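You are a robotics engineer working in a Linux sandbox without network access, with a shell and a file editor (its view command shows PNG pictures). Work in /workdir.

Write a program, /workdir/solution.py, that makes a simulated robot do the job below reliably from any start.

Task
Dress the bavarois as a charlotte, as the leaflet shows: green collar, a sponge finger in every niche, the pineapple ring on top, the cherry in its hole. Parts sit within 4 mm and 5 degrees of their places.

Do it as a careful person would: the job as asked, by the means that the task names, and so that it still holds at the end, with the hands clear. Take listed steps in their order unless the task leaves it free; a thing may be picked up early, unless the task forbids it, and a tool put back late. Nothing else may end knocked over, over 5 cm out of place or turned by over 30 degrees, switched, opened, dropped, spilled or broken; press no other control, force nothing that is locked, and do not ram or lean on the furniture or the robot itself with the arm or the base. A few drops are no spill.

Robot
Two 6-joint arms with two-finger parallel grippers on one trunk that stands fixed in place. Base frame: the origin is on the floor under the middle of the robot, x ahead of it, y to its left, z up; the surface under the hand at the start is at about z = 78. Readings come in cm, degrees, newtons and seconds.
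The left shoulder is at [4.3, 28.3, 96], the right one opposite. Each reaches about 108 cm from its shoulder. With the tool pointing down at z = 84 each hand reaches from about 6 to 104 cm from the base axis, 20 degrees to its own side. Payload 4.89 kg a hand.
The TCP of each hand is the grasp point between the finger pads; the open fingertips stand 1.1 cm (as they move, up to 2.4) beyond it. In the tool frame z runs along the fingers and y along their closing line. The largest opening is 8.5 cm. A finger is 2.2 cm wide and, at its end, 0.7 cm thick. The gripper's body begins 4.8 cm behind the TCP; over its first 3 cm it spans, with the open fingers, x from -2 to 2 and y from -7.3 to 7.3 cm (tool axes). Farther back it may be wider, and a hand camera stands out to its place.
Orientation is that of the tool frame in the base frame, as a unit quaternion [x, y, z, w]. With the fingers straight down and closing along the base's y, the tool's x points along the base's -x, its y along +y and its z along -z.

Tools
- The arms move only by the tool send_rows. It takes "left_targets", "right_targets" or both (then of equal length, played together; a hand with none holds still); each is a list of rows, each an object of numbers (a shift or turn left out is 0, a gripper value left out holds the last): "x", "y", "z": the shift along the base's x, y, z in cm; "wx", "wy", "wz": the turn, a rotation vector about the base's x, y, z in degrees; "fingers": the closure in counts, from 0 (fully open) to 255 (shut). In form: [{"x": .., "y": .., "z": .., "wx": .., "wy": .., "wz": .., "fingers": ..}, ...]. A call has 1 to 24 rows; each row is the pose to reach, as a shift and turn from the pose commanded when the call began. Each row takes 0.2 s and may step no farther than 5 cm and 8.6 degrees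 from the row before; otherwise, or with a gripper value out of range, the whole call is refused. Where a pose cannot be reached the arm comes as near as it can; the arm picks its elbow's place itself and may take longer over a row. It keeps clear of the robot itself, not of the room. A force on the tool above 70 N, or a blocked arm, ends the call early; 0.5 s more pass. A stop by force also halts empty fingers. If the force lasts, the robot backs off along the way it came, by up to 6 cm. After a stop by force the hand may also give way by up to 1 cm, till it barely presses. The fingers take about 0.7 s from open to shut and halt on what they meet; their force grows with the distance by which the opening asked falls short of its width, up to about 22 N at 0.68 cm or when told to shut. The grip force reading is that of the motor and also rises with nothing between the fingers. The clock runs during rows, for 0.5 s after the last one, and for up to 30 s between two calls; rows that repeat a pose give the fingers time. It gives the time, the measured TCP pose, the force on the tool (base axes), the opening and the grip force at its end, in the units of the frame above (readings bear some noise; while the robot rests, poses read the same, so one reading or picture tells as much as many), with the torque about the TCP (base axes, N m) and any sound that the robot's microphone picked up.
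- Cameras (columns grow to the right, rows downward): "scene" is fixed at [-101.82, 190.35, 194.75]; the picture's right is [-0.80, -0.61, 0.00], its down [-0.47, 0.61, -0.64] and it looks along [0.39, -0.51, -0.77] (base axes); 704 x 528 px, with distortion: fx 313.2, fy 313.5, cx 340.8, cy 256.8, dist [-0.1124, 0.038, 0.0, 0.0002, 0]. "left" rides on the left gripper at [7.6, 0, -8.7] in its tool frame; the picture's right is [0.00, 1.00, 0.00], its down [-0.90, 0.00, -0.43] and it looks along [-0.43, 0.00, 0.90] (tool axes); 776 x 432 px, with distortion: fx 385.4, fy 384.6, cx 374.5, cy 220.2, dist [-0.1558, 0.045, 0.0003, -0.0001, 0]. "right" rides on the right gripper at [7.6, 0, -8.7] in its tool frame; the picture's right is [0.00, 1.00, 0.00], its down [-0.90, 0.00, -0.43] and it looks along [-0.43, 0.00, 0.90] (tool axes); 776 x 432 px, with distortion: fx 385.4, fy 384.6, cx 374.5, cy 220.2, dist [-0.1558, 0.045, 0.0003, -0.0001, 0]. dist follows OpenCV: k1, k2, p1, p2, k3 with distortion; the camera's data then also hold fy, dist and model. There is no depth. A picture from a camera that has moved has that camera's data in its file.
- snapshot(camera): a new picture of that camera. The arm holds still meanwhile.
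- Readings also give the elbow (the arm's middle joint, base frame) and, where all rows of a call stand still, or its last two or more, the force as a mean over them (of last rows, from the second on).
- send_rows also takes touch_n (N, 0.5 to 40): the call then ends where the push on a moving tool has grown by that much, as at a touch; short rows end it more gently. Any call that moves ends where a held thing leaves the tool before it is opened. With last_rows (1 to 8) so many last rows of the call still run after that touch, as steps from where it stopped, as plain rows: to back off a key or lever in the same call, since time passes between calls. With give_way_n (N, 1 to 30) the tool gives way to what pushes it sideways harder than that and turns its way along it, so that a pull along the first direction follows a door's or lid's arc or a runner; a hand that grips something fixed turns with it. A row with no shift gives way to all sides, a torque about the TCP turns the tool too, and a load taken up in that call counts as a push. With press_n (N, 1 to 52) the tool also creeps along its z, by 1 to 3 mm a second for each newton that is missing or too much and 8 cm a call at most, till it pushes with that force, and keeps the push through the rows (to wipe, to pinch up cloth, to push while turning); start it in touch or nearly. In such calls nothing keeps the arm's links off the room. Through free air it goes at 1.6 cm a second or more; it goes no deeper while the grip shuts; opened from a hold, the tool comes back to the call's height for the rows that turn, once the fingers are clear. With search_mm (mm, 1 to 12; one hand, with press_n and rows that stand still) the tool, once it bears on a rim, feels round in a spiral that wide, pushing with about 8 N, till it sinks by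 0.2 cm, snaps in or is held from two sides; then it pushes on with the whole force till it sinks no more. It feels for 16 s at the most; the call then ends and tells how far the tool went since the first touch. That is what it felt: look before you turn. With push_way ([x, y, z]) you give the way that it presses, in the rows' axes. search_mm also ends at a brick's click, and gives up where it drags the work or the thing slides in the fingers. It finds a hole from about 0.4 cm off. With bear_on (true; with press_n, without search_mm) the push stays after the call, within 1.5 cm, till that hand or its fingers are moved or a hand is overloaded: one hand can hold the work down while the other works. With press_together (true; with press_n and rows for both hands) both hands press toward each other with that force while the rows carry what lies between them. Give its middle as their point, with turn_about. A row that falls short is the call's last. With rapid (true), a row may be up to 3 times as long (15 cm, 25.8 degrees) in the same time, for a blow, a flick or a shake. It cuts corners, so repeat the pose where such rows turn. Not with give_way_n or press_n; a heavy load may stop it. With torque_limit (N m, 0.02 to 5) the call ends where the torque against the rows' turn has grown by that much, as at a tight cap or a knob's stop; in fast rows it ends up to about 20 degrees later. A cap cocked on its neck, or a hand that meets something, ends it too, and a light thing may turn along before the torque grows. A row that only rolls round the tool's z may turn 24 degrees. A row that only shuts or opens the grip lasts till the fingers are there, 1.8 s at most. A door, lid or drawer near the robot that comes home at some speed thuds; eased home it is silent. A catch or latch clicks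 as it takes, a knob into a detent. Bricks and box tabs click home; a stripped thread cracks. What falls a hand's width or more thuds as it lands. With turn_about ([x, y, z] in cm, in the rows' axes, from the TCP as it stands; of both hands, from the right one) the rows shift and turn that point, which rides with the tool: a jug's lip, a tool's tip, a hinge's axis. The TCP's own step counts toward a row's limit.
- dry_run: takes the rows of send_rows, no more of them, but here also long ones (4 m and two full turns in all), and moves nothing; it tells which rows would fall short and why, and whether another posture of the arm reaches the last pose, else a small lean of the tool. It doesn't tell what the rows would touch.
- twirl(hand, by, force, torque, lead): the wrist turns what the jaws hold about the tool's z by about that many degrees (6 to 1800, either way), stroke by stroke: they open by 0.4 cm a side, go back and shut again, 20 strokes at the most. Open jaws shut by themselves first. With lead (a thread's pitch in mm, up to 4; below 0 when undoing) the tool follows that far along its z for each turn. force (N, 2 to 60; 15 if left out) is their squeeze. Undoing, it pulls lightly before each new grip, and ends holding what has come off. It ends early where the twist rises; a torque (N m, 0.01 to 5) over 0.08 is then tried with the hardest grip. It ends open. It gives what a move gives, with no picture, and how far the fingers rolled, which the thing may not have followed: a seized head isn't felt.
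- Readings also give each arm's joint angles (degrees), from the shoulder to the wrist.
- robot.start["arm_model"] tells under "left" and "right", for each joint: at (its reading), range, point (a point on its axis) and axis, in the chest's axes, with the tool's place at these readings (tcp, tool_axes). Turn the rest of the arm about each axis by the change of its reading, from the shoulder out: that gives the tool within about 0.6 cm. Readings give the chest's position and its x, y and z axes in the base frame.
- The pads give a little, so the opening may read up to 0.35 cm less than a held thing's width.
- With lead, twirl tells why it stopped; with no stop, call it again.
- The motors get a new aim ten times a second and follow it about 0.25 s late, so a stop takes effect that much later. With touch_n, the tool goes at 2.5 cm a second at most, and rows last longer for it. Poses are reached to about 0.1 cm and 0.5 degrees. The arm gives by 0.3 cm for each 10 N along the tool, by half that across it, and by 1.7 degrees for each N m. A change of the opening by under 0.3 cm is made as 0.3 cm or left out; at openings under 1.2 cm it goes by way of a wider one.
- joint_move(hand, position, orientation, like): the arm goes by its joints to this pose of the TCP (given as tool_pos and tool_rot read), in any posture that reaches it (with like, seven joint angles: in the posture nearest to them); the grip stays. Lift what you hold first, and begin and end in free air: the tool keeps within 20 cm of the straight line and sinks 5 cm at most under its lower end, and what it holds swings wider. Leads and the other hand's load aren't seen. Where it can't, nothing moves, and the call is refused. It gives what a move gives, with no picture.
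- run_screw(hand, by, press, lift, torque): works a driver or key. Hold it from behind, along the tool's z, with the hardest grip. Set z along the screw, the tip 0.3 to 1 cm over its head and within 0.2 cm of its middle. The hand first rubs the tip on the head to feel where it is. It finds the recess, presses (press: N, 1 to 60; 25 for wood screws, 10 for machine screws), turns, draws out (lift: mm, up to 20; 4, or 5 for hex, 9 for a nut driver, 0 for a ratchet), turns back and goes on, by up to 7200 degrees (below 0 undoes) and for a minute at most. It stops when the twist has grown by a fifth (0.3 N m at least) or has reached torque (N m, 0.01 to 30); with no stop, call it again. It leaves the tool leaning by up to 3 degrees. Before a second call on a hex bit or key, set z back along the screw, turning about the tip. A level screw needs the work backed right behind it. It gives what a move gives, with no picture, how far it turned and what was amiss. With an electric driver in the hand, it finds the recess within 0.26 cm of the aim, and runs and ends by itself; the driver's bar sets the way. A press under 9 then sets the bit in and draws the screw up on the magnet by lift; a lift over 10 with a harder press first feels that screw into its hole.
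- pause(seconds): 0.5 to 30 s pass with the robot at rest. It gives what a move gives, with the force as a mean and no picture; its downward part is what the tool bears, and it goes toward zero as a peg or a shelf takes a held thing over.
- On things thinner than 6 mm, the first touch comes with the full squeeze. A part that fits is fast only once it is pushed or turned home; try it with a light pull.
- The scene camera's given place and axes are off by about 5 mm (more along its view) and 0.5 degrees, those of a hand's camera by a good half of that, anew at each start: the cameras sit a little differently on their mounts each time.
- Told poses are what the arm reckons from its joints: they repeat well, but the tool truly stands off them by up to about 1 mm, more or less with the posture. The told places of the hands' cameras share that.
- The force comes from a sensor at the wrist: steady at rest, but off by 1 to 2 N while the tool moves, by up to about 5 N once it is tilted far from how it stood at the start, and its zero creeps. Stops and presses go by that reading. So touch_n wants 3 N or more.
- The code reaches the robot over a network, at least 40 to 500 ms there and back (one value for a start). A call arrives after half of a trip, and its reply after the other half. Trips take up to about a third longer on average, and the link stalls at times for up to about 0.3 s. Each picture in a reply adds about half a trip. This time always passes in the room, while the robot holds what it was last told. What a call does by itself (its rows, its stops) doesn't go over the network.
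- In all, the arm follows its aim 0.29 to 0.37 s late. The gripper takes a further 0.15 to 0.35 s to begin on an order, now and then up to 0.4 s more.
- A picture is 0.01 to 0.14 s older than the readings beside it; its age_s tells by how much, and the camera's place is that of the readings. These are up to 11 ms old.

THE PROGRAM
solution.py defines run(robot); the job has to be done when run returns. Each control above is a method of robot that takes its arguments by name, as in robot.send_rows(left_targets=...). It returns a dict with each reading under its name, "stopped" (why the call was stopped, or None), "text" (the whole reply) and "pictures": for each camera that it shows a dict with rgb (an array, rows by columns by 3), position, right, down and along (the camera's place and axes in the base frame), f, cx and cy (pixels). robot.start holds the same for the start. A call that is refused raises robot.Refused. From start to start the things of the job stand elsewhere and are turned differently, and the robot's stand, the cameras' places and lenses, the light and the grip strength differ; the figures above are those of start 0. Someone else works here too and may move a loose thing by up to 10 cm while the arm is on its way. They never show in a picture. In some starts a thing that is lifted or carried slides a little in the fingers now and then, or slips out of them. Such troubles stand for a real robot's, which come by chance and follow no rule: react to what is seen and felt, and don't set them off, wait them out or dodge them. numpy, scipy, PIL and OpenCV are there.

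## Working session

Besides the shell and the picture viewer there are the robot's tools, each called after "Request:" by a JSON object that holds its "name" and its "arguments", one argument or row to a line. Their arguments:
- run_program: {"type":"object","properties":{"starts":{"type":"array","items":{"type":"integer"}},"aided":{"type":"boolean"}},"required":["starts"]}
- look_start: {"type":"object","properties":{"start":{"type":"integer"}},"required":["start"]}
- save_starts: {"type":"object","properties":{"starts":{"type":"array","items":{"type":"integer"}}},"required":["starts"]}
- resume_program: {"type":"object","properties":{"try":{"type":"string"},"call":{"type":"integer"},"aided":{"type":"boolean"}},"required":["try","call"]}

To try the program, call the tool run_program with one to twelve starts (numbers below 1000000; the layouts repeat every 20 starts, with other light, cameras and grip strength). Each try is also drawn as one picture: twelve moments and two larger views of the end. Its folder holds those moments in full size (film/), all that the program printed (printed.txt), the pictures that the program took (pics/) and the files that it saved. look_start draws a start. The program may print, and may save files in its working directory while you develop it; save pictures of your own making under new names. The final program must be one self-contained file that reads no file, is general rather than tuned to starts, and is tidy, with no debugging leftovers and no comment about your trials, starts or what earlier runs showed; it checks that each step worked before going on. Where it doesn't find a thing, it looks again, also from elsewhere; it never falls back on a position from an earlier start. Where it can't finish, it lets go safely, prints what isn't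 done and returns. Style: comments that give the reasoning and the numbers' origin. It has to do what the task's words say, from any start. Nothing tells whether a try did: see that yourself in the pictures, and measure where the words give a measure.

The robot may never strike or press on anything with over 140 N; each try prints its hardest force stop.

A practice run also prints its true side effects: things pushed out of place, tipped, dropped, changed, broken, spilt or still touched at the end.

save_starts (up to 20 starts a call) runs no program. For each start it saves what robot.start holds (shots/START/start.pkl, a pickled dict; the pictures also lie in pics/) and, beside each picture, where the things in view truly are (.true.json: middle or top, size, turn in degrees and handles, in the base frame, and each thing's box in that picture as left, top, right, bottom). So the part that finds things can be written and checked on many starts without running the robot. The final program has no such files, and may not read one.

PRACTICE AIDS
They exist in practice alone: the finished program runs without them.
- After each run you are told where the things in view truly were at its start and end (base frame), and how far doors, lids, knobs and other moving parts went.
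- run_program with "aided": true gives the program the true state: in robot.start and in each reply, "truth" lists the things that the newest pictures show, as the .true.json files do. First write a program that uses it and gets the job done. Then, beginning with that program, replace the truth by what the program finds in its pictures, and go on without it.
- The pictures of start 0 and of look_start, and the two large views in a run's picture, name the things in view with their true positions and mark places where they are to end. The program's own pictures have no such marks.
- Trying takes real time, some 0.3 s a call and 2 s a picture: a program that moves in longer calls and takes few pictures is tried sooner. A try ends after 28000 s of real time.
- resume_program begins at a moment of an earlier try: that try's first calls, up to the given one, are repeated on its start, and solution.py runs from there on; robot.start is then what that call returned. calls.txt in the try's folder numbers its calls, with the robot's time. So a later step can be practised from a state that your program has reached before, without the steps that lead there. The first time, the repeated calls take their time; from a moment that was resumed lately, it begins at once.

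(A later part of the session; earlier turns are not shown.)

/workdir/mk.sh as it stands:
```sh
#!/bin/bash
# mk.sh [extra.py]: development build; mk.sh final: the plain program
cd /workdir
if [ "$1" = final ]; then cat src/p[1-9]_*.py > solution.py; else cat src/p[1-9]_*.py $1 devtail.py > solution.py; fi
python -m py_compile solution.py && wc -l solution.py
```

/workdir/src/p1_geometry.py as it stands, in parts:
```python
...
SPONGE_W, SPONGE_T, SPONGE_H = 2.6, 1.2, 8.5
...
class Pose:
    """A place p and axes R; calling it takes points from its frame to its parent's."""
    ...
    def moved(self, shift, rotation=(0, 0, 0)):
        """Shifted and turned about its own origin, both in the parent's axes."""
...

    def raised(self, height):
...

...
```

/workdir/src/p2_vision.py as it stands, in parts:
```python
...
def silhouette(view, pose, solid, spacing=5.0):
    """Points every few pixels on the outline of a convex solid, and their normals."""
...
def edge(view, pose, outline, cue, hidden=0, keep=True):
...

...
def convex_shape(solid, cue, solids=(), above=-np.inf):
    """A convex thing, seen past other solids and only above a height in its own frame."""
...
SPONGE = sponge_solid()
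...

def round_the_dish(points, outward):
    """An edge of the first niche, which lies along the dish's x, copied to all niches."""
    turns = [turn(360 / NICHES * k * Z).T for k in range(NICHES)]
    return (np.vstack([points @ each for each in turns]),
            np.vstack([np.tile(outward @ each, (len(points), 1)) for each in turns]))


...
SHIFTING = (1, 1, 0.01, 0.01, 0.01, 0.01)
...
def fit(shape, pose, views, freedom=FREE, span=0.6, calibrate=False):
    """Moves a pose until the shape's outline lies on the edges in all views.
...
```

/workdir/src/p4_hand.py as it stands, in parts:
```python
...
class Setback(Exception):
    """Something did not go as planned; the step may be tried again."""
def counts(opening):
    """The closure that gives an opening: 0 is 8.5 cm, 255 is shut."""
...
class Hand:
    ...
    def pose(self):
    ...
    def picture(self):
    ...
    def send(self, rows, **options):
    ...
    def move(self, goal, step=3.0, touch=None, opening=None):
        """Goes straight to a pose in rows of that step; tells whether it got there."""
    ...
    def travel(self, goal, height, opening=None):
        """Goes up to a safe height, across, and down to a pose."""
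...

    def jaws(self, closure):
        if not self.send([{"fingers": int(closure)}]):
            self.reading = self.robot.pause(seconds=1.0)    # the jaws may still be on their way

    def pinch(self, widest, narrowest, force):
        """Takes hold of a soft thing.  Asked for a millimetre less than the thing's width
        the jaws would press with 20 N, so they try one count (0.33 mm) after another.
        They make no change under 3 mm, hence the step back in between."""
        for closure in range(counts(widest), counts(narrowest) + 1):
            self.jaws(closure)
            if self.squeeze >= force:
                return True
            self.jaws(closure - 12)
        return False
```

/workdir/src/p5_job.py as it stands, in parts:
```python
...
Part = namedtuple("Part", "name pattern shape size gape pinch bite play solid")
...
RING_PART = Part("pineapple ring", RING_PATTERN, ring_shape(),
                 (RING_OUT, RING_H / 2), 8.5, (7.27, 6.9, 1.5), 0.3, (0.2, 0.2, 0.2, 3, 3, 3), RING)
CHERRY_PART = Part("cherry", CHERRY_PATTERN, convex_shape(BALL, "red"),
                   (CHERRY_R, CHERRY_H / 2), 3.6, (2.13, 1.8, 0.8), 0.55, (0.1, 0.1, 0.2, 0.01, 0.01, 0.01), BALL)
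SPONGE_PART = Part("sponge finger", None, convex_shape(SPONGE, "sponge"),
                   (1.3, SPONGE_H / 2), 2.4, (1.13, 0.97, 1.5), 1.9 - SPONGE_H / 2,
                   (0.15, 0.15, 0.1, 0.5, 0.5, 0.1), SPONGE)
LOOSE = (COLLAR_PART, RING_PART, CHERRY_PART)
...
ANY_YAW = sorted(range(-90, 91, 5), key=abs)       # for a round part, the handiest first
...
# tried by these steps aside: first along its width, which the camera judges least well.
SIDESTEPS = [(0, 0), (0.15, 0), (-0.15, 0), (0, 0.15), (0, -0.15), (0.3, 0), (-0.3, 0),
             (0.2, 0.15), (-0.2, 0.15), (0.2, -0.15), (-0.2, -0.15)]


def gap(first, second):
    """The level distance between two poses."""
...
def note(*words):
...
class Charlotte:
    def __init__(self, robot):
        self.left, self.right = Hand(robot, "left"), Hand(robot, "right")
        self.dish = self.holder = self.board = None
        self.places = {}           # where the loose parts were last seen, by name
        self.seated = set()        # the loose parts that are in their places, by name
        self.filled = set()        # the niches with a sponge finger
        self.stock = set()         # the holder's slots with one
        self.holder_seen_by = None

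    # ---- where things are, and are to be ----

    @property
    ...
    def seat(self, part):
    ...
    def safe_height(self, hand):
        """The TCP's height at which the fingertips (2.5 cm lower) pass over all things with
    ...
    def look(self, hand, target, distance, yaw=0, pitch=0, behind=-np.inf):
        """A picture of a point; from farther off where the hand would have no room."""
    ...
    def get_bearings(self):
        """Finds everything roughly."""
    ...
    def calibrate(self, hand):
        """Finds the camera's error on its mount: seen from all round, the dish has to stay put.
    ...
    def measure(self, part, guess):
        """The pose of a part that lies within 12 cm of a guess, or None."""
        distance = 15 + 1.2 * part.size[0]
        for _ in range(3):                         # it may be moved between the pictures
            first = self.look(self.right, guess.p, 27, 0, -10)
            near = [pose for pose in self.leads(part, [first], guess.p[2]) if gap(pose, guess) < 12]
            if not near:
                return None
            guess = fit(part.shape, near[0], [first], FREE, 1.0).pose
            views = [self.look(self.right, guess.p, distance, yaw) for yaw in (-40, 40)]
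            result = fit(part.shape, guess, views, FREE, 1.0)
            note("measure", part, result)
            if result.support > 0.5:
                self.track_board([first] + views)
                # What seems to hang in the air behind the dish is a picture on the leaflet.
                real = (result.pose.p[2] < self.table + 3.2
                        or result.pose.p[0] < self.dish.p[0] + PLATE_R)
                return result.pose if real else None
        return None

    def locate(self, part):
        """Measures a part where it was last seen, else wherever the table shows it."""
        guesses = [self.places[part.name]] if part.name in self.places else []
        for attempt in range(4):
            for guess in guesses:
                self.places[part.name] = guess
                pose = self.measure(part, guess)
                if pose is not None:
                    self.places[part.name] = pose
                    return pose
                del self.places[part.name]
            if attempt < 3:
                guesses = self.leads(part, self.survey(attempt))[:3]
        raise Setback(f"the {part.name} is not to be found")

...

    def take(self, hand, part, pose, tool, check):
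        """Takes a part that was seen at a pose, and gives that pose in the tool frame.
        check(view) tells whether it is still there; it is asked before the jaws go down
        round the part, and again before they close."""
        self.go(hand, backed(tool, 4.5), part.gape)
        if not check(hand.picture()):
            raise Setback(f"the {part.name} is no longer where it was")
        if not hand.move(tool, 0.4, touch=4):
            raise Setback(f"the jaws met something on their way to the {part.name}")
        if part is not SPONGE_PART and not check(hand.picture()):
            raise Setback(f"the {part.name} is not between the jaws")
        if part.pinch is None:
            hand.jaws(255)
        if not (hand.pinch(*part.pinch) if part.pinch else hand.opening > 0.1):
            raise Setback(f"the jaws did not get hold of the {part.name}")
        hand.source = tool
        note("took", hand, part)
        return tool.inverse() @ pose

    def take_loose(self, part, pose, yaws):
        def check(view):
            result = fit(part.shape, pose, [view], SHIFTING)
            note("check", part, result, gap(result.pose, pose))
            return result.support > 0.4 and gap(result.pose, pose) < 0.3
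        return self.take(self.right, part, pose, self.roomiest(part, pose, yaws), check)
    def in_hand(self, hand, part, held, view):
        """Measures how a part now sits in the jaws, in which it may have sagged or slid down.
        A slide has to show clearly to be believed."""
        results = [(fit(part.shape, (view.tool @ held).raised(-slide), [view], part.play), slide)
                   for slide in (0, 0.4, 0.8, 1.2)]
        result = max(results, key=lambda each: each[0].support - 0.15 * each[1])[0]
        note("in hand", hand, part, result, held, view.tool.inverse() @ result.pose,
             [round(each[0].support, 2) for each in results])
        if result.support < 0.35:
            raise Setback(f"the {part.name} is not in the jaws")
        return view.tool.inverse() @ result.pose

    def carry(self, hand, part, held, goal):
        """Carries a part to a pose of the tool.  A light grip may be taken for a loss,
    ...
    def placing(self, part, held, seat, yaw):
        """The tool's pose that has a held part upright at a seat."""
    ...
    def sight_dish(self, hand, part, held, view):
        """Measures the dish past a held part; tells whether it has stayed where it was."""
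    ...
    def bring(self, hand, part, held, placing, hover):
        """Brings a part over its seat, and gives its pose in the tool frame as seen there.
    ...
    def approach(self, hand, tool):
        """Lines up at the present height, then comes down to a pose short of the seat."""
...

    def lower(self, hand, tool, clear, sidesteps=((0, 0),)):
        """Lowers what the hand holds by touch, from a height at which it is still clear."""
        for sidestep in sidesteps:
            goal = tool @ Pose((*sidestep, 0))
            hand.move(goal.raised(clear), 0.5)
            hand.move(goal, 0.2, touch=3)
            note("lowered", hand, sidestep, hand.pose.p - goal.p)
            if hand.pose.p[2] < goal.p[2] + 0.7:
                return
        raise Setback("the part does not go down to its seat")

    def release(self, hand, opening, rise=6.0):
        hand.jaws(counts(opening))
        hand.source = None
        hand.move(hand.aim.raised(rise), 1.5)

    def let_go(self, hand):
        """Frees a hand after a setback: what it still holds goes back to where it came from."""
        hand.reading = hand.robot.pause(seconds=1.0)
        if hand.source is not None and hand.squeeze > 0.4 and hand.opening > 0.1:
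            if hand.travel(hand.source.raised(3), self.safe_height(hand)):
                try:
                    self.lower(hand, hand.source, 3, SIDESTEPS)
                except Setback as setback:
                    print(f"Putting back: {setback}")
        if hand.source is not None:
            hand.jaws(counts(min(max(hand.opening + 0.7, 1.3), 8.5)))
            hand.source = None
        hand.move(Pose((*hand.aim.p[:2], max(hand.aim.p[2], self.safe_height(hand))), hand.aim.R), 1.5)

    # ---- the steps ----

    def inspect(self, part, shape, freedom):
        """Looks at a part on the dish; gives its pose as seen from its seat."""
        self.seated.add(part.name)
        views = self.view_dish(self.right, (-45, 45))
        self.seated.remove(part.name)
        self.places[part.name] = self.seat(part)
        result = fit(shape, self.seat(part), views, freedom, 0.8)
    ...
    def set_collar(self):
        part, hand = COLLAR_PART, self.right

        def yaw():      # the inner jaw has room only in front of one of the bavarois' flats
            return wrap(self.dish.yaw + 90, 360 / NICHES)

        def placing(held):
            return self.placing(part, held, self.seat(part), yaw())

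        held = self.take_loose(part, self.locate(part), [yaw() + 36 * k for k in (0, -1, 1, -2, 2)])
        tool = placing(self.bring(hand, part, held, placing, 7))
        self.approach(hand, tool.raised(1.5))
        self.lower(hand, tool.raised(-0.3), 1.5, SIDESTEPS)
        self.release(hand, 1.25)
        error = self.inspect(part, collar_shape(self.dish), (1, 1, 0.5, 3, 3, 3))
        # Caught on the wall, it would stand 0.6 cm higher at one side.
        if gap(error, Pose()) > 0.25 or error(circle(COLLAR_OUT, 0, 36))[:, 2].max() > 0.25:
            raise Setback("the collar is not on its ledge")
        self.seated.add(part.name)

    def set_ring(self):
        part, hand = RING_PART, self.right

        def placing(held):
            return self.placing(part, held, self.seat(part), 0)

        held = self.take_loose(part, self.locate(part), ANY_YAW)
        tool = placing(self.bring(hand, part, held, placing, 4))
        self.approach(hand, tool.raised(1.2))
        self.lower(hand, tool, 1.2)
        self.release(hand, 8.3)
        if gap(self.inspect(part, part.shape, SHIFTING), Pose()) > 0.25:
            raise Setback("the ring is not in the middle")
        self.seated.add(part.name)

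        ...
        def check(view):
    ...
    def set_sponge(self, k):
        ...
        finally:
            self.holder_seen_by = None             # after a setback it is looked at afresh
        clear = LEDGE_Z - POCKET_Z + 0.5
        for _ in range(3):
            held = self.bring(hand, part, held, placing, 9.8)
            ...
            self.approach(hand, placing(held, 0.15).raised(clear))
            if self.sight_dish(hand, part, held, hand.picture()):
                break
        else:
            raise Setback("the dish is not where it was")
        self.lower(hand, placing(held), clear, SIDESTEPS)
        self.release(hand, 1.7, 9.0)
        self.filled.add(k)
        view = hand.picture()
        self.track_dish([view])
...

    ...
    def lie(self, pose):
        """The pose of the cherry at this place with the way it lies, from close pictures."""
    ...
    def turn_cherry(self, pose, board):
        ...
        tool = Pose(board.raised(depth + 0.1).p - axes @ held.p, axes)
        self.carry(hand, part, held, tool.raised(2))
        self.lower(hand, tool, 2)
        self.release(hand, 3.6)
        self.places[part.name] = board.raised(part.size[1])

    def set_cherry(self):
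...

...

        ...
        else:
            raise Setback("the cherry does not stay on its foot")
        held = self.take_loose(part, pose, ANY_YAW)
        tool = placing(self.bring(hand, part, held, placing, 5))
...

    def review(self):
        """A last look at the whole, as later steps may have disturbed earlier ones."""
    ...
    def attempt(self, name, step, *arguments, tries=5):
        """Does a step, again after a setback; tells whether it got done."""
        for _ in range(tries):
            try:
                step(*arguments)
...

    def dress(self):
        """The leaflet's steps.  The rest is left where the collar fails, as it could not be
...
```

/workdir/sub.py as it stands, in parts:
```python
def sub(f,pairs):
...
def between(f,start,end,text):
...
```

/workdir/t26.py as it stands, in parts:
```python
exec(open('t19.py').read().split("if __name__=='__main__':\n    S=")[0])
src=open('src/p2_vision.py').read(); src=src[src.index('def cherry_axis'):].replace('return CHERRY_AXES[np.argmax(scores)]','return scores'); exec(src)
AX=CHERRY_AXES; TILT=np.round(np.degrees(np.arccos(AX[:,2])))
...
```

```bash
cd /workdir && python - <<'E'
from sub import *
sub('p2_vision.py',[('''def round_the_dish(''','''def held_sponge_shape(view, pose):
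    """Only a finger's ends tell how far off it is.  Its long sides, which look too close
    together where the light falls on them, get a sixth of the points."""
    points, normals = silhouette(view, pose, SPONGE, 3.0)
    keep = (abs(points[:, 2]) > SPONGE_H / 2 - 0.9) | (np.arange(len(points)) % 6 == 0)
    return [edge(view, pose, (points, normals), "sponge", keep=keep)]


def round_the_dish(''')])
between('p4_hand.py','    def jaws(self','    def pinch','''    def jaws(self, closure):
        """The reply may come before the jaws are there, so they are read a second later."""
        self.send([{"fingers": int(closure)}])
        self.reading = self.robot.pause(seconds=1.0)

''')
sub('p4_hand.py',[('''            self.jaws(closure - 12)
''','''            self.send([{"fingers": closure - 12}])
''')])
sub('p5_job.py',[
('(7.27, 6.9, 1.5)','(7.27, 6.8, 2.2)'),
('''SPONGE_PART = Part("sponge finger", None, convex_shape(SPONGE, "sponge"),''','''SPONGE_PART = Part("sponge finger", None, held_sponge_shape,'''),
('(0.15, 0.15, 0.1, 0.5, 0.5, 0.1), SPONGE)','(0.04, 0.04, 0.1, 0.1, 0.1, 0.05), SPONGE)'),
('''        self.holder_seen_by = None

    # ---- where''','''        self.holder_seen_by = None
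        self.setbacks = 0          # in the present step; each makes it go about things differently

    # ---- where'''),
('''            views = [self.look(self.right, guess.p, distance, yaw) for yaw in (-40, 40)]
''','''            views = [self.look(self.right, guess.p, distance, yaw + (0, 20, -20)[self.setbacks % 3])
                     for yaw in (-40, 40)]
'''),
('''        """Measures a part where it was last seen, else wherever the table shows it."""
        guesses = [self.places[part.name]] if part.name in self.places else []
''','''        """Measures a part where it was last seen, else on the dish, where it may have slipped
        from the jaws, else wherever the table shows it."""
        guesses = [self.places[part.name]] if part.name in self.places else []
        guesses.append(self.seat(part))
'''),
('''    def take(self, hand''','''    def varied(self, yaws):
        """After each setback, the next fifth of the yaws comes first."""
        return np.roll(yaws, -(self.setbacks * len(yaws) // 5))

    def take(self, hand'''),
('''        def check(view):
            result = fit(part.shape, pose, [view], SHIFTING)
''','''        def check(view):                           # the open jaws leave 0.6 cm to each side
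            result = fit(part.shape, pose, [view], SHIFTING)
'''),
('gap(result.pose, pose) < 0.3','gap(result.pose, pose) < 0.55'),
('''        if result.support < 0.35:
            raise Setback(f"the {part.name} is not in the jaws")
''','''        # A light grip may read as none, so then the picture has to be the clearer.
        felt = hand.squeeze > 0.4 and hand.opening > 0.1
        if result.support < (0.35 if felt else 0.6):
            if not felt:
                hand.source = None                 # there is nothing to put back
            raise Setback(f"the {part.name} is not in the jaws")
'''),
('''        held = self.take_loose(part, self.locate(part), [yaw() + 36 * k for k in (0, -1, 1, -2, 2)])
''','''        held = self.take_loose(part, self.locate(part),
                               self.varied([yaw() + 36 * k for k in (0, -1, 1, -2, 2)]))
'''),
('self.take_loose(part, self.locate(part), ANY_YAW)','self.take_loose(part, self.locate(part), self.varied(ANY_YAW))'),
('self.take_loose(part, pose, ANY_YAW)','self.take_loose(part, pose, self.varied(ANY_YAW))'),
('''        for _ in range(tries):
            try:''','''        for self.setbacks in range(tries):
            try:'''),
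])
between('p5_job.py','    def lower(self','    def release','''    def lower(self, hand, tool, clear, sidesteps=SIDESTEPS):
        """Lowers what the hand holds by touch, from a height at which it is still clear;
        tells whether it got down.  Caught on an edge, it would stay 1 cm or more too high."""
        for sidestep in sidesteps:
            goal = tool @ Pose((*sidestep, 0))
            hand.move(goal.raised(clear), 0.5)
            hand.move(goal, 0.2, touch=3)
            note("lowered", hand, sidestep, hand.pose.p - goal.p)
            if hand.pose.p[2] < goal.p[2] + 0.7:
                return True
        return False

    def set_down(self, hand, tool, clear, opening):
        self.approach(hand, tool.raised(clear))
        if not self.lower(hand, tool, clear):
            raise Setback("the part does not go down to its seat")
        self.release(hand, opening)

''')
between('p5_job.py','    def let_go(self','    # ---- the steps','''    def let_go(self, hand):
        """Frees a hand after a setback: what it still holds goes back to where it came from."""
        if hand.source is not None:
            if not (hand.travel(hand.source.raised(3), self.safe_height(hand))
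                    and self.lower(hand, hand.source, 3)):
                print(f"What the {hand.side} hand held did not go all the way back.")
            hand.jaws(counts(np.clip(hand.opening + 0.7, 1.3, 8.5)))
            hand.source = None
        hand.move(hand.aim.raised(max(self.safe_height(hand) - hand.aim.p[2], 0)), 1.5)

''')
sub('p5_job.py',[
('''        self.approach(hand, tool.raised(1.5))
        self.lower(hand, tool.raised(-0.3), 1.5, SIDESTEPS)
        self.release(hand, 1.25)
''','''        self.set_down(hand, tool.raised(-0.3), 1.8, 1.25)      # till it is felt to rest
'''),
('''        self.approach(hand, tool.raised(1.2))
        self.lower(hand, tool, 1.2)
        self.release(hand, 8.3)
''','''        self.set_down(hand, tool, 1.2, 8.3)
'''),
('''        self.carry(hand, part, held, tool.raised(2))
        self.lower(hand, tool, 2)
        self.release(hand, 3.6)
''','''        self.carry(hand, part, held, tool.raised(2))
        self.set_down(hand, tool, 2, 3.6)
'''),
('''        self.approach(hand, tool.raised(1.5))
        self.lower(hand, tool, 1.5)
        self.release(hand, 2.6)
''','''        self.set_down(hand, tool, 1.5, 2.6)
'''),
('''        for _ in range(3):
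            held = self.bring(hand, part, held, placing, 9.8)
''','''        for _ in range(4):
            held = self.bring(hand, part, held, placing, 9.8)
'''),
('''            if self.sight_dish(hand, part, held, hand.picture()):
                break
        else:
            raise Setback("the dish is not where it was")
        self.lower(hand, placing(held), clear, SIDESTEPS)
''','''            if self.sight_dish(hand, part, held, hand.picture()):
                if self.lower(hand, placing(held), clear):
                    break
                # Set down on an edge, a finger swivels in the jaws.
                part = part._replace(play=(0.3, 0.3, 0.1, 4, 4, 0.05))
        else:
            raise Setback("the sponge finger does not go down into its niche")
'''),
('''SIDESTEPS = [(0, 0), (0.15, 0), (-0.15, 0), (0, 0.15), (0, -0.15), (0.3, 0), (-0.3, 0),
             (0.2, 0.15), (-0.2, 0.15), (0.2, -0.15), (-0.2, -0.15)]
''','''SIDESTEPS = [(0, 0), (0.15, 0), (-0.15, 0), (0, 0.15), (0, -0.15), (0.35, 0), (-0.35, 0)]
'''),
('def lower(self, hand, tool, clear, sidesteps=SIDESTEPS):','def lower(self, hand, tool, clear):'),
('for sidestep in sidesteps:','for sidestep in SIDESTEPS:'),
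])
E
cat > hook6.py <<'E'

def MAIN(job):
    orig = job.in_hand; n = [0]
    def bad(hand, part, held, view):
        h = orig(hand, part, held, view)
        if part is SPONGE_PART:
            n[0] += 1
            h = h.moved([(0.75, 0, 0), (-0.75, 0, 0), (0.5, 0.3, 0), (0, -0.55, 0), (-0.6, -0.3, 0)][n[0] % 5])
        return h
    job.in_hand = bad
    job.get_bearings()
    for h in (job.left, job.right): job.calibrate(h)
    job.attempt('collar', job.set_collar)
    for k in (0, 2, 3, 5, 7, 8): job.attempt(f'sponge {k}', job.set_sponge, k, tries=2)
    job.review(); print(job.filled)
E
./mk.sh hook6.py
```

```text
1517 solution.py
```

Request:
{"name": "run_program", "arguments": {
  "starts": [70,22],
  "aided": true
}}

```text
start 70: the program crashed; ended at 67 s after 37 calls; force stops 0; side effects: none; picture: runs/018_start70/film.png
truly, at the start (base frame, cm): bavarois dish middle [68.0, 4.9, 81.4], turned -92.0 degrees; sponge finger middle [61.7, 36.7, 83.0], turned -90.0 degrees; sponge finger middle [61.7, 32.1, 83.0], turned -90.0 degrees; sponge finger middle [61.7, 27.5, 83.0], turned -90.0 degrees; sponge finger middle [61.7, 22.9, 83.0], turned -90.0 degrees; sponge finger middle [61.7, 18.3, 83.0], turned -90.0 degrees; sponge finger middle [67.3, 36.7, 83.0], turned -90.0 degrees; sponge finger middle [67.3, 32.1, 83.0], turned -90.0 degrees; sponge finger middle [67.3, 27.5, 83.0], turned -90.0 degrees; sponge finger middle [67.3, 22.9, 83.0], turned -90.0 degrees; sponge finger middle [67.3, 18.3, 83.0], turned -90.0 degrees; green collar middle [56.8, -32.8, 79.9], turned 67.0 degrees; pineapple ring middle [73.9, -14.1, 79.3], turned -76.0 degrees; cocktail cherry middle [55.6, -11.1, 80.0], turned -130.0 degrees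; garnish board middle [63.3, -24.4, 78.5], turned -92.0 degrees; biscuit holder middle [64.5, 27.5, 79.5], turned -90.0 degrees
truly, at the end (base frame, cm): bavarois dish middle [59.8, 4.8, 81.4], turned -89.0 degrees; sponge finger middle [61.7, 36.7, 83.0], turned -90.0 degrees; sponge finger middle [61.7, 32.1, 83.0], turned -90.0 degrees; sponge finger middle [61.7, 27.5, 83.0], turned -90.0 degrees; sponge finger middle [61.7, 22.9, 83.0], turned -90.0 degrees; sponge finger middle [61.7, 18.3, 83.0], turned -90.0 degrees; sponge finger middle [67.3, 36.7, 83.0], turned -90.0 degrees; sponge finger middle [67.3, 32.1, 83.0], turned -90.0 degrees; sponge finger middle [67.3, 27.5, 83.0], turned -90.0 degrees; sponge finger middle [67.3, 22.9, 83.0], turned -90.0 degrees; sponge finger middle [67.3, 18.3, 83.0], turned -90.0 degrees; green collar middle [56.8, -32.8, 79.9], turned 67.0 degrees; pineapple ring middle [73.9, -14.1, 79.3], turned -76.0 degrees; cocktail cherry middle [55.6, -11.1, 80.0], turned -130.0 degrees; leaflet middle [90.0, 4.9, 91.3], turned -90.0 degrees; biscuit holder middle [64.5, 27.5, 79.5], turned -90.0 degrees
truly, parts that move: kitchen scale tare button slides from 0 (shut) to 2 (open) mm: -0 at the start, -0 to -0 on the way, -0 at the end
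Traceback (most recent call last):
  File "solution.py", line 1513, in run
    try: MAIN(job) if 'MAIN' in globals() else job.dress()
         ~~~~^^^^^
  File "solution.py", line 1440, in MAIN
    for h in (job.left, job.right): job.calibrate(h)
                                    ~~~~~~~~~~~~~^^^
  File "solution.py", line 956, in calibrate
    raise Setback("the pictures of the dish do not agree")
<run_path>.Setback: the pictures of the dish do not agree

start 22: the program ran to its end; ended at 810 s after 414 calls; force stops 0; side effects: none; picture: runs/018_start22/film.png
truly, at the start (base frame, cm): bavarois dish middle [71.0, -1.9, 81.4], turned -85.0 degrees; sponge finger middle [66.7, 31.7, 83.0], turned -90.0 degrees; sponge finger middle [66.7, 27.1, 83.0], turned -90.0 degrees; sponge finger middle [66.7, 22.5, 83.0], turned -90.0 degrees; sponge finger middle [66.7, 17.9, 83.0], turned -90.0 degrees; sponge finger middle [66.7, 13.3, 83.0], turned -90.0 degrees; sponge finger middle [72.3, 31.7, 83.0], turned -90.0 degrees; sponge finger middle [72.3, 27.1, 83.0], turned -90.0 degrees; sponge finger middle [72.3, 22.5, 83.0], turned -90.0 degrees; sponge finger middle [72.3, 17.9, 83.0], turned -90.0 degrees; sponge finger middle [72.3, 13.3, 83.0], turned -90.0 degrees; green collar middle [66.4, -40.1, 80.1], turned -37.0 degrees; pineapple ring middle [79.6, -20.8, 79.2], turned 164.0 degrees; cocktail cherry middle [57.4, -20.5, 79.0], turned 6.0 degrees; biscuit holder middle [69.5, 22.5, 79.5], turned -90.0 degrees; garnish board middle [68.9, -28.9, 78.5], turned -91.0 degrees
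truly, at the end (base frame, cm): bavarois dish middle [71.0, -1.9, 81.4], turned -85.0 degrees; sponge finger middle [76.3, 0.5, 83.1], turned -66.0 degrees; sponge finger middle [65.3, -0.5, 83.1], turned -103.0 degrees; sponge finger middle [66.7, 22.5, 83.0], turned -90.0 degrees; sponge finger middle [66.7, 17.9, 83.0], turned -90.0 degrees; sponge finger middle [66.7, 13.3, 83.0], turned -90.0 degrees; sponge finger middle [71.5, -7.6, 83.1], turned -175.0 degrees; sponge finger middle [76.6, -3.1, 83.1], turned -102.0 degrees; sponge finger middle [70.5, 3.8, 83.1], turned -175.0 degrees; sponge finger middle [65.8, -4.3, 83.1], turned -67.0 degrees; sponge finger middle [72.3, 13.3, 83.0], turned -90.0 degrees; green collar middle [70.9, -1.9, 81.9], turned -38.0 degrees; pineapple ring middle [79.6, -20.8, 79.2], turned 164.0 degrees; cocktail cherry middle [57.4, -20.5, 79.0], turned 6.0 degrees; leaflet middle [95.5, -1.5, 91.3], turned -90.0 degrees; biscuit holder middle [69.5, 22.5, 79.5], turned -90.0 degrees
truly, parts that move: kitchen scale tare button slides from 0 (shut) to 2 (open) mm: -0 at the start, -0 to -0 on the way, -0 at the end; blender speed dial turns from 0 (shut) to 135 (open) degrees: 0 at the start, 0 to 0 on the way, 0 at the end; pulse button slides from 0 (shut) to 3 (open) mm: -0 at the start, -0 to -0 on the way, -0 at the end
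sponge 3: something is in the way above the seat
sponge 7: something is in the way above the seat
{0, 2, 3, 5, 7, 8}
```

```bash
cd /workdir && cat > hook7.py <<'E'

def MAIN(job):
    sd = job.set_down; lie = job.lie; n = dict(ring=0, lie=0)
    def set_down(hand, tool, clear, opening):
        if opening == 8.3 and not n['ring']:
            n['ring'] = 1; hand.move(tool.moved((1.3, -1.0, 1.5)), 1.0); job.release(hand, opening); return
        sd(hand, tool, clear, opening)
    def bad_lie(pose):
        p = lie(pose); n['lie'] += 1
        return Pose(p.p) if n['lie'] == 1 else p
    job.set_down = set_down; job.lie = bad_lie
    job.dress()
E
./mk.sh hook7.py; grep -H "axis cherry" runs/016_*/log.txt | cut -c1-170
```

```text
1514 solution.py
runs/016_start37/log.txt: 780.8 #82 axis cherry fit([ 57.07 -30.36  79.12] yaw 0.0 tilt 0.0 sup 0.78 n 213) 0.00  [err [-0.03  0.04  0.12] yaw -129.0 tilt 0]
runs/016_start37/log.txt: 856.5 #91 axis cherry fit([71.06 -4.44 85.91] yaw 0.0 tilt 0.0 sup 0.50 n 123) 0.00  [err [ 0.06 -0.04  0.01] yaw -129.0 tilt 0]
runs/016_start41/log.txt: 640.7 #82 axis cherry fit([46.09  2.77 78.96] yaw 0.0 tilt 0.0 sup 0.86 n 209) 0.00  [err [-0.11 -0.03 -0.04] yaw -44.0 tilt 0]
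runs/016_start41/log.txt: 712.6 #91 axis cherry fit([63.52 -2.95 85.91] yaw 0.0 tilt 0.0 sup 0.55 n 125) 0.00  [err [-0.08 -0.05  0.01] yaw -45.0 tilt 0]
runs/016_start44/log.txt: 626.1 #82 axis cherry fit([ 46.35 -10.79  79.09] yaw 0.0 tilt 0.0 sup 0.72 n 179) 0.00  [err [-0.15 -0.09  0.09] yaw 55.0 tilt 0]
runs/016_start44/log.txt: 688.6 #91 axis cherry fit([58.34 -6.62 85.91] yaw 0.0 tilt 0.0 sup 0.53 n 116) 0.00  [err [-0.06 -0.12  0.01] yaw 55.0 tilt 0]
runs/016_start46/log.txt: 686.7 #82 axis cherry fit([42.81  7.92 79.14] yaw 0.0 tilt 0.0 sup 0.62 n 177) 0.00  [err [ 0.01 -0.08  0.14] yaw -83.0 tilt 0]
runs/016_start46/log.txt: 754.1 #91 axis cherry fit([57.1   4.62 85.94] yaw 0.0 tilt 0.0 sup 0.56 n 130) 0.00  [err [ 0.1  -0.08  0.04] yaw -81.0 tilt 0]
runs/016_start48/log.txt: 713.0 #82 axis cherry fit([ 49.64 -14.75  79.08] yaw 0.0 tilt 0.0 sup 0.70 n 184) 0.00  [err [-0.16 -0.15  0.08] yaw 148.0 tilt 0]
runs/016_start48/log.txt: 786.2 #91 axis cherry fit([ 63.33 -11.78  85.89] yaw 0.0 tilt 0.0 sup 0.53 n 131) 0.00  [err [-0.07 -0.08 -0.01] yaw 149.0 tilt 0]
runs/016_start52/log.txt: 667.6 #86 axis cherry fit([48.72 -8.15 79.1 ] yaw 0.0 tilt 0.0 sup 0.72 n 193) 0.00  [err [-0.08 -0.05  0.1 ] yaw -101.0 tilt 0]
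runs/016_start52/log.txt: 734.2 #95 axis cherry fit([62.26 -9.95 85.91] yaw 0.0 tilt 0.0 sup 0.58 n 125) 0.00  [err [-0.04 -0.05  0.01] yaw -100.0 tilt 0]
runs/016_start70/log.txt: 778.6 #92 axis cherry fit([ 55.62 -11.17  80.02] yaw 0.0 tilt 0.0 sup 0.50 n 179) 0.00  [err [ 0.02 -0.07  0.02] yaw -130.0 tilt 0]
runs/016_start70/log.txt: 842.4 #101 axis cherry fit([67.97  4.87 85.91] yaw 0.0 tilt 0.0 sup 0.58 n 142) 0.00  [err [ 0.07 -0.13  0.01] yaw -131.0 tilt 0]
runs/016_start74/log.txt: 749.1 #86 axis cherry fit([ 51.68 -36.05  79.09] yaw -155.1 tilt 104.0 sup 0.77 n 200) -175.00  [err [-0.12 -0.05  0.09] yaw 71.0 tilt 104]
runs/016_start74/log.txt: 843.4 #96 axis cherry fit([ 63.42 -39.14  80.24] yaw 0.0 tilt 0.0 sup 0.52 n 148) 0.00  [err [-0.18 -0.04  0.24] yaw 66.0 tilt 0]
runs/016_start74/log.txt: 913.9 #105 axis cherry fit([ 65.93 -12.48  85.92] yaw 0.0 tilt 0.0 sup 0.56 n 137) 0.00  [err [-0.07 -0.08  0.02] yaw 64.0 tilt 0]
runs/016_start76/log.txt: 685.5 #82 axis cherry fit([ 57.81 -27.7   79.05] yaw 0.0 tilt 0.0 sup 0.78 n 189) 0.00  [err [ 0.01 -0.1   0.05] yaw -150.0 tilt 0]
runs/016_start76/log.txt: 753.8 #91 axis cherry fit([73.08 -0.24 85.91] yaw 0.0 tilt 0.0 sup 0.58 n 132) 0.00  [err [ 0.08 -0.14  0.01] yaw -152.0 tilt 0]
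runs/016_start78/log.txt: 719.4 #89 axis cherry fit([ 83.39 -30.9   79.13] yaw 0.0 tilt 0.0 sup 0.67 n 138) 0.00  [err [-0.01 -0.    0.13] yaw -32.0 tilt 0]
runs/016_start78/log.txt: 779.5 #98 axis cherry fit([73.52 -1.48 85.9 ] yaw 0.0 tilt 0.0 sup 0.57 n 131) 0.00  [err [0.12 0.02 0.  ] yaw -30.0 tilt 0]
runs/016_start79/log.txt: 604.5 #82 axis cherry fit([ 41.22 -31.55  79.06] yaw 0.0 tilt 0.0 sup 0.84 n 215) 0.00  [err [-0.08 -0.05  0.06] yaw 70.0 tilt 0]
runs/016_start79/log.txt: 660.2 #91 axis cherry fit([59.65 -5.61 85.9 ] yaw 0.0 tilt 0.0 sup 0.59 n 142) 0.00  [err [-0.05 -0.11 -0.  ] yaw 70.0 tilt 0]
```

Request:
{"name": "run_program", "arguments": {
  "starts": [22,74],
  "aided": true
}}

```text
start 22: the program ran to its end; ended at 1082 s after 581 calls; force stops 0; side effects: none; picture: runs/019_start22/film.png
truly, at the start (base frame, cm): bavarois dish middle [71.0, -1.9, 81.4], turned -85.0 degrees; sponge finger middle [66.7, 31.7, 83.0], turned -90.0 degrees; sponge finger middle [66.7, 27.1, 83.0], turned -90.0 degrees; sponge finger middle [66.7, 22.5, 83.0], turned -90.0 degrees; sponge finger middle [66.7, 17.9, 83.0], turned -90.0 degrees; sponge finger middle [66.7, 13.3, 83.0], turned -90.0 degrees; sponge finger middle [72.3, 31.7, 83.0], turned -90.0 degrees; sponge finger middle [72.3, 27.1, 83.0], turned -90.0 degrees; sponge finger middle [72.3, 22.5, 83.0], turned -90.0 degrees; sponge finger middle [72.3, 17.9, 83.0], turned -90.0 degrees; sponge finger middle [72.3, 13.3, 83.0], turned -90.0 degrees; green collar middle [66.4, -40.1, 80.1], turned -37.0 degrees; pineapple ring middle [79.6, -20.8, 79.2], turned 164.0 degrees; cocktail cherry middle [57.4, -20.5, 79.0], turned 6.0 degrees; biscuit holder middle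 [69.5, 22.5, 79.5], turned -90.0 degrees; garnish board middle [68.9, -28.9, 78.5], turned -91.0 degrees
truly, at the end (base frame, cm): bavarois dish middle [71.0, -1.8, 81.4], turned -85.0 degrees; sponge finger middle [76.6, -3.0, 83.1], turned -103.0 degrees; sponge finger middle [74.0, 3.1, 83.1], turned -30.0 degrees; sponge finger middle [67.3, 2.5, 83.1], turned -139.0 degrees; sponge finger middle [65.7, -4.2, 83.1], turned -67.0 degrees; sponge finger middle [67.9, -6.8, 83.1], turned -31.0 degrees; sponge finger middle [71.6, -7.6, 83.1], turned -175.0 degrees; sponge finger middle [74.9, -6.2, 83.1], turned -139.0 degrees; sponge finger middle [76.4, 0.4, 83.1], turned -67.0 degrees; sponge finger middle [70.6, 3.8, 83.1], turned -175.0 degrees; sponge finger middle [65.3, -0.5, 83.1], turned -103.0 degrees; green collar middle [71.1, -1.9, 81.9], turned -38.0 degrees; pineapple ring middle [71.0, -1.9, 85.5], turned 149.0 degrees; cocktail cherry middle [71.1, -1.9, 85.9], turned 8.0 degrees; garnish board middle [68.9, -28.9, 78.5], turned -91.0 degrees; biscuit holder middle [69.5, 22.5, 79.5], turned -90.0 degrees
truly, parts that move: kitchen scale tare button slides from 0 (shut) to 2 (open) mm: -0 at the start, -0 to -0 on the way, -0 at the end; blender speed dial turns from 0 (shut) to 135 (open) degrees: 0 at the start, 0 to 0 on the way, 0 at the end; pulse button slides from 0 (shut) to 3 (open) mm: -0 at the start, -0 to -0 on the way, -0 at the end
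pineapple ring: the ring is not in the middle
cherry: the cherry has tipped over in its hole
cherry: the cherry is no longer where it was
cherry: the cherry is no longer where it was
cherry: the cherry is no longer where it was
cherry: the cherry is no longer where it was
Not done: cherry.

start 74: the program ran to its end; ended at 2231 s after 1196 calls; force stops 0; side effects: none; picture: runs/019_start74/film.png
truly, at the start (base frame, cm): bavarois dish middle [65.9, -12.5, 81.4], turned -92.0 degrees; sponge finger middle [61.8, 23.1, 83.0], turned -91.0 degrees; sponge finger middle [61.7, 18.5, 83.0], turned -91.0 degrees; sponge finger middle [61.6, 13.9, 83.0], turned -91.0 degrees; sponge finger middle [61.5, 9.3, 83.0], turned -91.0 degrees; sponge finger middle [61.3, 4.7, 83.0], turned -91.0 degrees; sponge finger middle [67.4, 23.0, 83.0], turned -91.0 degrees; sponge finger middle [67.3, 18.4, 83.0], turned -91.0 degrees; sponge finger middle [67.2, 13.8, 83.0], turned -91.0 degrees; sponge finger middle [67.1, 9.2, 83.0], turned -91.0 degrees; sponge finger middle [66.9, 4.6, 83.0], turned -91.0 degrees; green collar middle [69.1, -43.5, 80.1], turned 166.0 degrees; pineapple ring middle [66.3, -29.1, 79.6], turned -84.0 degrees; cocktail cherry middle [51.8, -36.0, 79.0], turned 71.0 degrees; biscuit holder middle [64.4, 13.9, 79.5], turned -91.0 degrees; kitchen scale tare button middle [80.4, 16.5, 79.9], slid to -0.0 (shut 0.0, open 0.2)
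truly, at the end (base frame, cm): bavarois dish middle [65.9, -12.3, 81.4], turned -92.0 degrees; sponge finger middle [71.6, -10.7, 83.1], turned -74.0 degrees; sponge finger middle [66.2, -6.6, 83.1], turned -1.0 degrees; sponge finger middle [60.5, -10.4, 83.1], turned -110.0 degrees; sponge finger middle [62.4, -16.9, 83.1], turned -38.0 degrees; sponge finger middle [69.2, -17.0, 83.1], turned -146.0 degrees; sponge finger middle [65.8, -18.1, 83.1], turned -2.0 degrees; sponge finger middle [71.4, -14.2, 83.1], turned -110.0 degrees; sponge finger middle [69.6, -7.7, 83.1], turned -38.0 degrees; sponge finger middle [62.7, -7.5, 83.1], turned -146.0 degrees; sponge finger middle [60.4, -13.9, 83.1], turned -74.0 degrees; green collar middle [66.0, -12.4, 81.9], turned 166.0 degrees; pineapple ring middle [65.9, -12.4, 85.5], turned -104.0 degrees; cocktail cherry middle [66.0, -12.4, 85.9], turned 73.0 degrees; garnish board middle [63.7, -38.2, 78.5], turned -84.0 degrees
truly, parts that move: kitchen scale tare button slides from 0 (shut) to 2 (open) mm: -0 at the start, -0 to -0 on the way, -0 at the end
pineapple ring: the ring is not in the middle
cherry: the cherry has tipped over in its hole
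cherry: the cherry is not to be found
cherry: the jaws did not get hold of the cherry
cherry: the jaws did not get hold of the cherry
cherry: the cherry is no longer where it was
Not done: cherry.
```

```bash
cd /workdir && for s in 22 74; do awk '/tipped over/{f=1} f' runs/019_start$s/log.txt | grep -v " board \| niche \|track " | cut -c1-200 | head -$((s==22?14:44)); echo; done
```

```text
 888.2 #100 setback cherry the cherry has tipped over in its hole 
 906.7 #103 measure cherry fit([71.17 -1.81 85.39] yaw -0.6 tilt 3.6 sup 0.65 n 53)  [err [ 0.07  0.09 -0.51] yaw 8.0 tilt 180]
 931.9 #107 lie cherry fit([71.15 -1.79 85.39] yaw -0.6 tilt 3.6 sup 0.16 n 59)  [err [ 0.05  0.11 -0.51] yaw 8.0 tilt 180]
 931.9 #107 setback cherry the cherry is no longer where it was 
 949.0 #110 measure cherry fit([71.05 -1.83 85.63] yaw -0.3 tilt 3.8 sup 0.63 n 56)  [err [-0.05  0.07 -0.27] yaw 8.0 tilt 180]
 973.1 #114 lie cherry fit([71.19 -1.83 85.64] yaw -0.3 tilt 3.8 sup 0.12 n 77)  [err [ 0.09  0.07 -0.26] yaw 8.0 tilt 180]
 973.1 #114 setback cherry the cherry is no longer where it was 
 989.9 #117 measure cherry fit([71.12 -1.84 85.49] yaw 0.2 tilt 5.7 sup 0.57 n 50)  [err [ 0.02  0.06 -0.41] yaw 8.0 tilt 180]
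1014.4 #121 lie cherry fit([71.12 -1.77 85.49] yaw 0.2 tilt 5.7 sup 0.08 n 44)  [err [ 0.02  0.13 -0.41] yaw 8.0 tilt 180]
1014.4 #121 setback cherry the cherry is no longer where it was 
1030.7 #124 measure cherry fit([71.12 -1.84 85.52] yaw 1.4 tilt 6.6 sup 0.66 n 56)  [err [ 0.02  0.06 -0.38] yaw 8.0 tilt 180]
1055.7 #128 lie cherry fit([71.12 -1.8  85.52] yaw 1.4 tilt 6.6 sup 0.08 n 46)  [err [ 0.02  0.1  -0.38] yaw 8.0 tilt 180]
1055.7 #128 setback cherry the cherry is no longer where it was 
1075.7 #131 review collar fit([71.13 -1.85 81.87] yaw -85.0 tilt 0.0 sup 0.48 n 43)  [err [ 0.03  0.05 -0.03] yaw -38.0 tilt 0]

 995.8 #103 setback cherry the cherry has tipped over in its hole 
1015.2 #106 measure cherry fit([ 65.68 -12.46  86.44] yaw -0.7 tilt 3.1 sup 0.59 n 52)  [err [-0.32 -0.06  0.54] yaw 73.0 tilt 104]
1041.3 #110 axis cherry fit([ 65.66 -12.31  86.43] yaw -155.1 tilt 104.0 sup 0.35 n 107) -175.00  [err [-0.34  0.09  0.53] yaw 73.0 tilt 104]
1054.8 #112 check cherry fit([ 65.65 -12.52  86.44] yaw -155.1 tilt 104.0 sup 0.75 n 36) 0.21  [err [-0.35 -0.12  0.54] yaw 73.0 tilt 104]
1059.0 #113 check cherry fit([ 65.52 -12.46  86.43] yaw -155.1 tilt 104.0 sup 0.59 n 38) 0.21  [err [-0.48 -0.06  0.53] yaw 73.0 tilt 104]
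1111.8    call right 1 201 [65.65, -12.26, 88.65] w 1.83 f 1.0 F [0.2, -0.2, 0.6]  
1113.6 #113 took right(w 1.83 f 1.2) cherry 
1113.6 #113 turn -175.00 0.00 44.00 
1130.4 #113 lowered right(w 1.76 f 0.1) (0, 0) [ 0.03 -0.01 -0.01] 
1159.2 #117 measure cherry fit([ 65.74 -12.4   86.37] yaw -0.3 tilt 4.1 sup 0.48 n 45)  [err [-0.26 -0.1   0.47] yaw 72.0 tilt 104]
1174.0 #120 measure cherry fit([ 65.75 -12.4   86.38] yaw 1.6 tilt 3.1 sup 0.47 n 45)  [err [-0.25 -0.1   0.48] yaw 72.0 tilt 104]
1189.0 #123 measure cherry fit([ 65.72 -12.41  86.41] yaw 1.5 tilt 1.2 sup 0.50 n 45)  [err [-0.28 -0.11  0.51] yaw 72.0 tilt 104]
1240.9 #131 measure cherry fit([83.5  -6.1  84.25] yaw 1.7 tilt 2.3 sup 0.50 n 27)  [err [17.5   6.2  -1.65] yaw 72.0 tilt 104]
1255.5 #134 measure cherry fit([84.5  -6.78 81.41] yaw 1.1 tilt 3.3 sup 0.17 n 26)  [err [18.5   5.52 -4.49] yaw 72.0 tilt 104]
1270.3 #137 measure cherry fit([84.38 -6.57 82.14] yaw -3.6 tilt 6.7 sup 0.08 n 19)  [err [18.38  5.73 -3.76] yaw 72.0 tilt 104]
1284.8 #140 measure cherry fit([84.49 -6.7  81.37] yaw -1.6 tilt 2.3 sup 0.12 n 22)  [err [18.49  5.6  -4.53] yaw 72.0 tilt 104]
1299.5 #143 measure cherry fit([83.49 -6.12 84.26] yaw 0.2 tilt 4.2 sup 0.50 n 27)  [err [17.49  6.18 -1.64] yaw 72.0 tilt 104]
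1314.2 #146 measure cherry fit([83.48 -6.1  84.25] yaw 0.0 tilt 2.8 sup 0.50 n 27)  [err [17.48  6.2  -1.65] yaw 72.0 tilt 104]
1329.4 #149 measure cherry fit([84.65 -2.53 76.88] yaw -0.5 tilt 2.8 sup 0.12 n 13)  [err [18.65  9.77 -9.02] yaw 72.0 tilt 104]
1344.2 #152 measure cherry fit([84.46 -6.78 81.42] yaw 1.2 tilt 2.9 sup 0.17 n 22)  [err [18.46  5.52 -4.48] yaw 72.0 tilt 104]
1358.8 #155 measure cherry fit([84.54 -6.79 81.3 ] yaw -1.0 tilt 2.4 sup 0.17 n 26)  [err [18.54  5.51 -4.6 ] yaw 72.0 tilt 104]
1412.6 #163 measure cherry fit([83.48 -6.1  84.32] yaw 0.5 tilt 3.3 sup 0.50 n 27)  [err [17.48  6.2  -1.58] yaw 72.0 tilt 104]
1427.3 #166 measure cherry fit([84.48 -6.76 81.43] yaw -0.0 tilt 1.6 sup 0.17 n 23)  [err [18.48  5.54 -4.47] yaw 72.0 tilt 104]
1441.8 #169 measure cherry fit([83.46 -6.09 84.31] yaw -1.5 tilt 2.7 sup 0.46 n 26)  [err [17.46  6.21 -1.59] yaw 72.0 tilt 104]
1456.4 #172 measure cherry fit([83.49 -6.11 84.21] yaw 0.8 tilt 3.1 sup 0.46 n 26)  [err [17.49  6.19 -1.69] yaw 72.0 tilt 104]
1471.0 #175 measure cherry fit([84.54 -6.78 81.37] yaw -0.4 tilt 1.9 sup 0.12 n 23)  [err [18.54  5.52 -4.53] yaw 72.0 tilt 104]
1485.8 #178 measure cherry fit([83.47 -6.1  84.27] yaw -1.3 tilt 2.6 sup 0.46 n 26)  [err [17.47  6.2  -1.63] yaw 72.0 tilt 104]
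1500.4 #181 measure cherry fit([ 65.8  -12.38  86.26] yaw -0.3 tilt 2.3 sup 0.45 n 54)  [err [-0.2  -0.08  0.36] yaw 72.0 tilt 104]
1515.0 #184 measure cherry fit([ 65.76 -12.39  86.38] yaw -1.2 tilt 1.6 sup 0.47 n 46)  [err [-0.24 -0.09  0.48] yaw 72.0 tilt 104]
1529.8 #187 measure cherry fit([ 65.74 -12.41  86.41] yaw -0.1 tilt 2.7 sup 0.45 n 43)  [err [-0.26 -0.11  0.51] yaw 72.0 tilt 104]
1581.2 #195 measure cherry fit([83.49 -6.11 84.26] yaw -2.5 tilt 3.8 sup 0.46 n 25)  [err [17.49  6.19 -1.64] yaw 72.0 tilt 104]
1596.0 #198 measure cherry fit([84.94 -6.95 80.55] yaw 0.8 tilt 3.0 sup 0.08 n 24)  [err [18.94  5.35 -5.35] yaw 72.0 tilt 104]
1610.5 #201 measure cherry fit([84.5  -6.71 81.7 ] yaw -1.5 tilt 6.6 sup 0.12 n 21)  [err [18.5   5.59 -4.2 ] yaw 72.0 tilt 104]
1625.1 #204 measure cherry fit([84.47 -6.77 81.35] yaw 0.7 tilt 1.3 sup 0.17 n 22)  [err [18.47  5.53 -4.55] yaw 72.0 tilt 104]
1639.6 #207 measure cherry fit([83.48 -6.09 84.24] yaw -0.6 tilt 1.6 sup 0.50 n 27)  [err [17.48  6.21 -1.66] yaw 72.0 tilt 104]
1654.3 #210 measure cherry fit([83.78 -6.31 83.42] yaw 0.2 tilt 0.9 sup 0.17 n 19)  [err [17.78  5.99 -2.48] yaw 72.0 tilt 104]
1659.5 #211 setback cherry the cherry is not to be found 
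1678.2 #214 measure cherry fit([ 65.66 -12.28  86.22] yaw 0.4 tilt 8.0 sup 0.58 n 51)  [err [-0.34  0.02  0.32] yaw 72.0 tilt 104]
1703.4 #218 axis cherry fit([ 65.88 -12.39  86.22] yaw -155.1 tilt 104.0 sup 0.44 n 124) -175.00  [err [-0.12 -0.09  0.32] yaw 72.0 tilt 104]
1716.8 #220 check cherry fit([ 65.77 -12.44  86.22] yaw -155.1 tilt 104.0 sup 0.58 n 28) 0.12  [err [-0.23 -0.14  0.32] yaw 72.0 tilt 104]
1721.0 #221 check cherry fit([ 65.69 -12.44  86.22] yaw -155.1 tilt 104.0 sup 0.63 n 40) 0.19  [err [-0.31 -0.14  0.32] yaw 72.0 tilt 104]
1773.5    call right 1 201 [65.85, -12.41, 88.69] w 1.79 f 0.8 F [0.4, -0.2, 1.2]  
1776.8 #221 setback cherry the jaws did not get hold of the cherry 
1794.2 #224 measure cherry fit([ 65.97 -12.52  85.99] yaw 0.5 tilt 2.7 sup 0.55 n 52)  [err [-0.03 -0.12  0.09] yaw 73.0 tilt 104]
```

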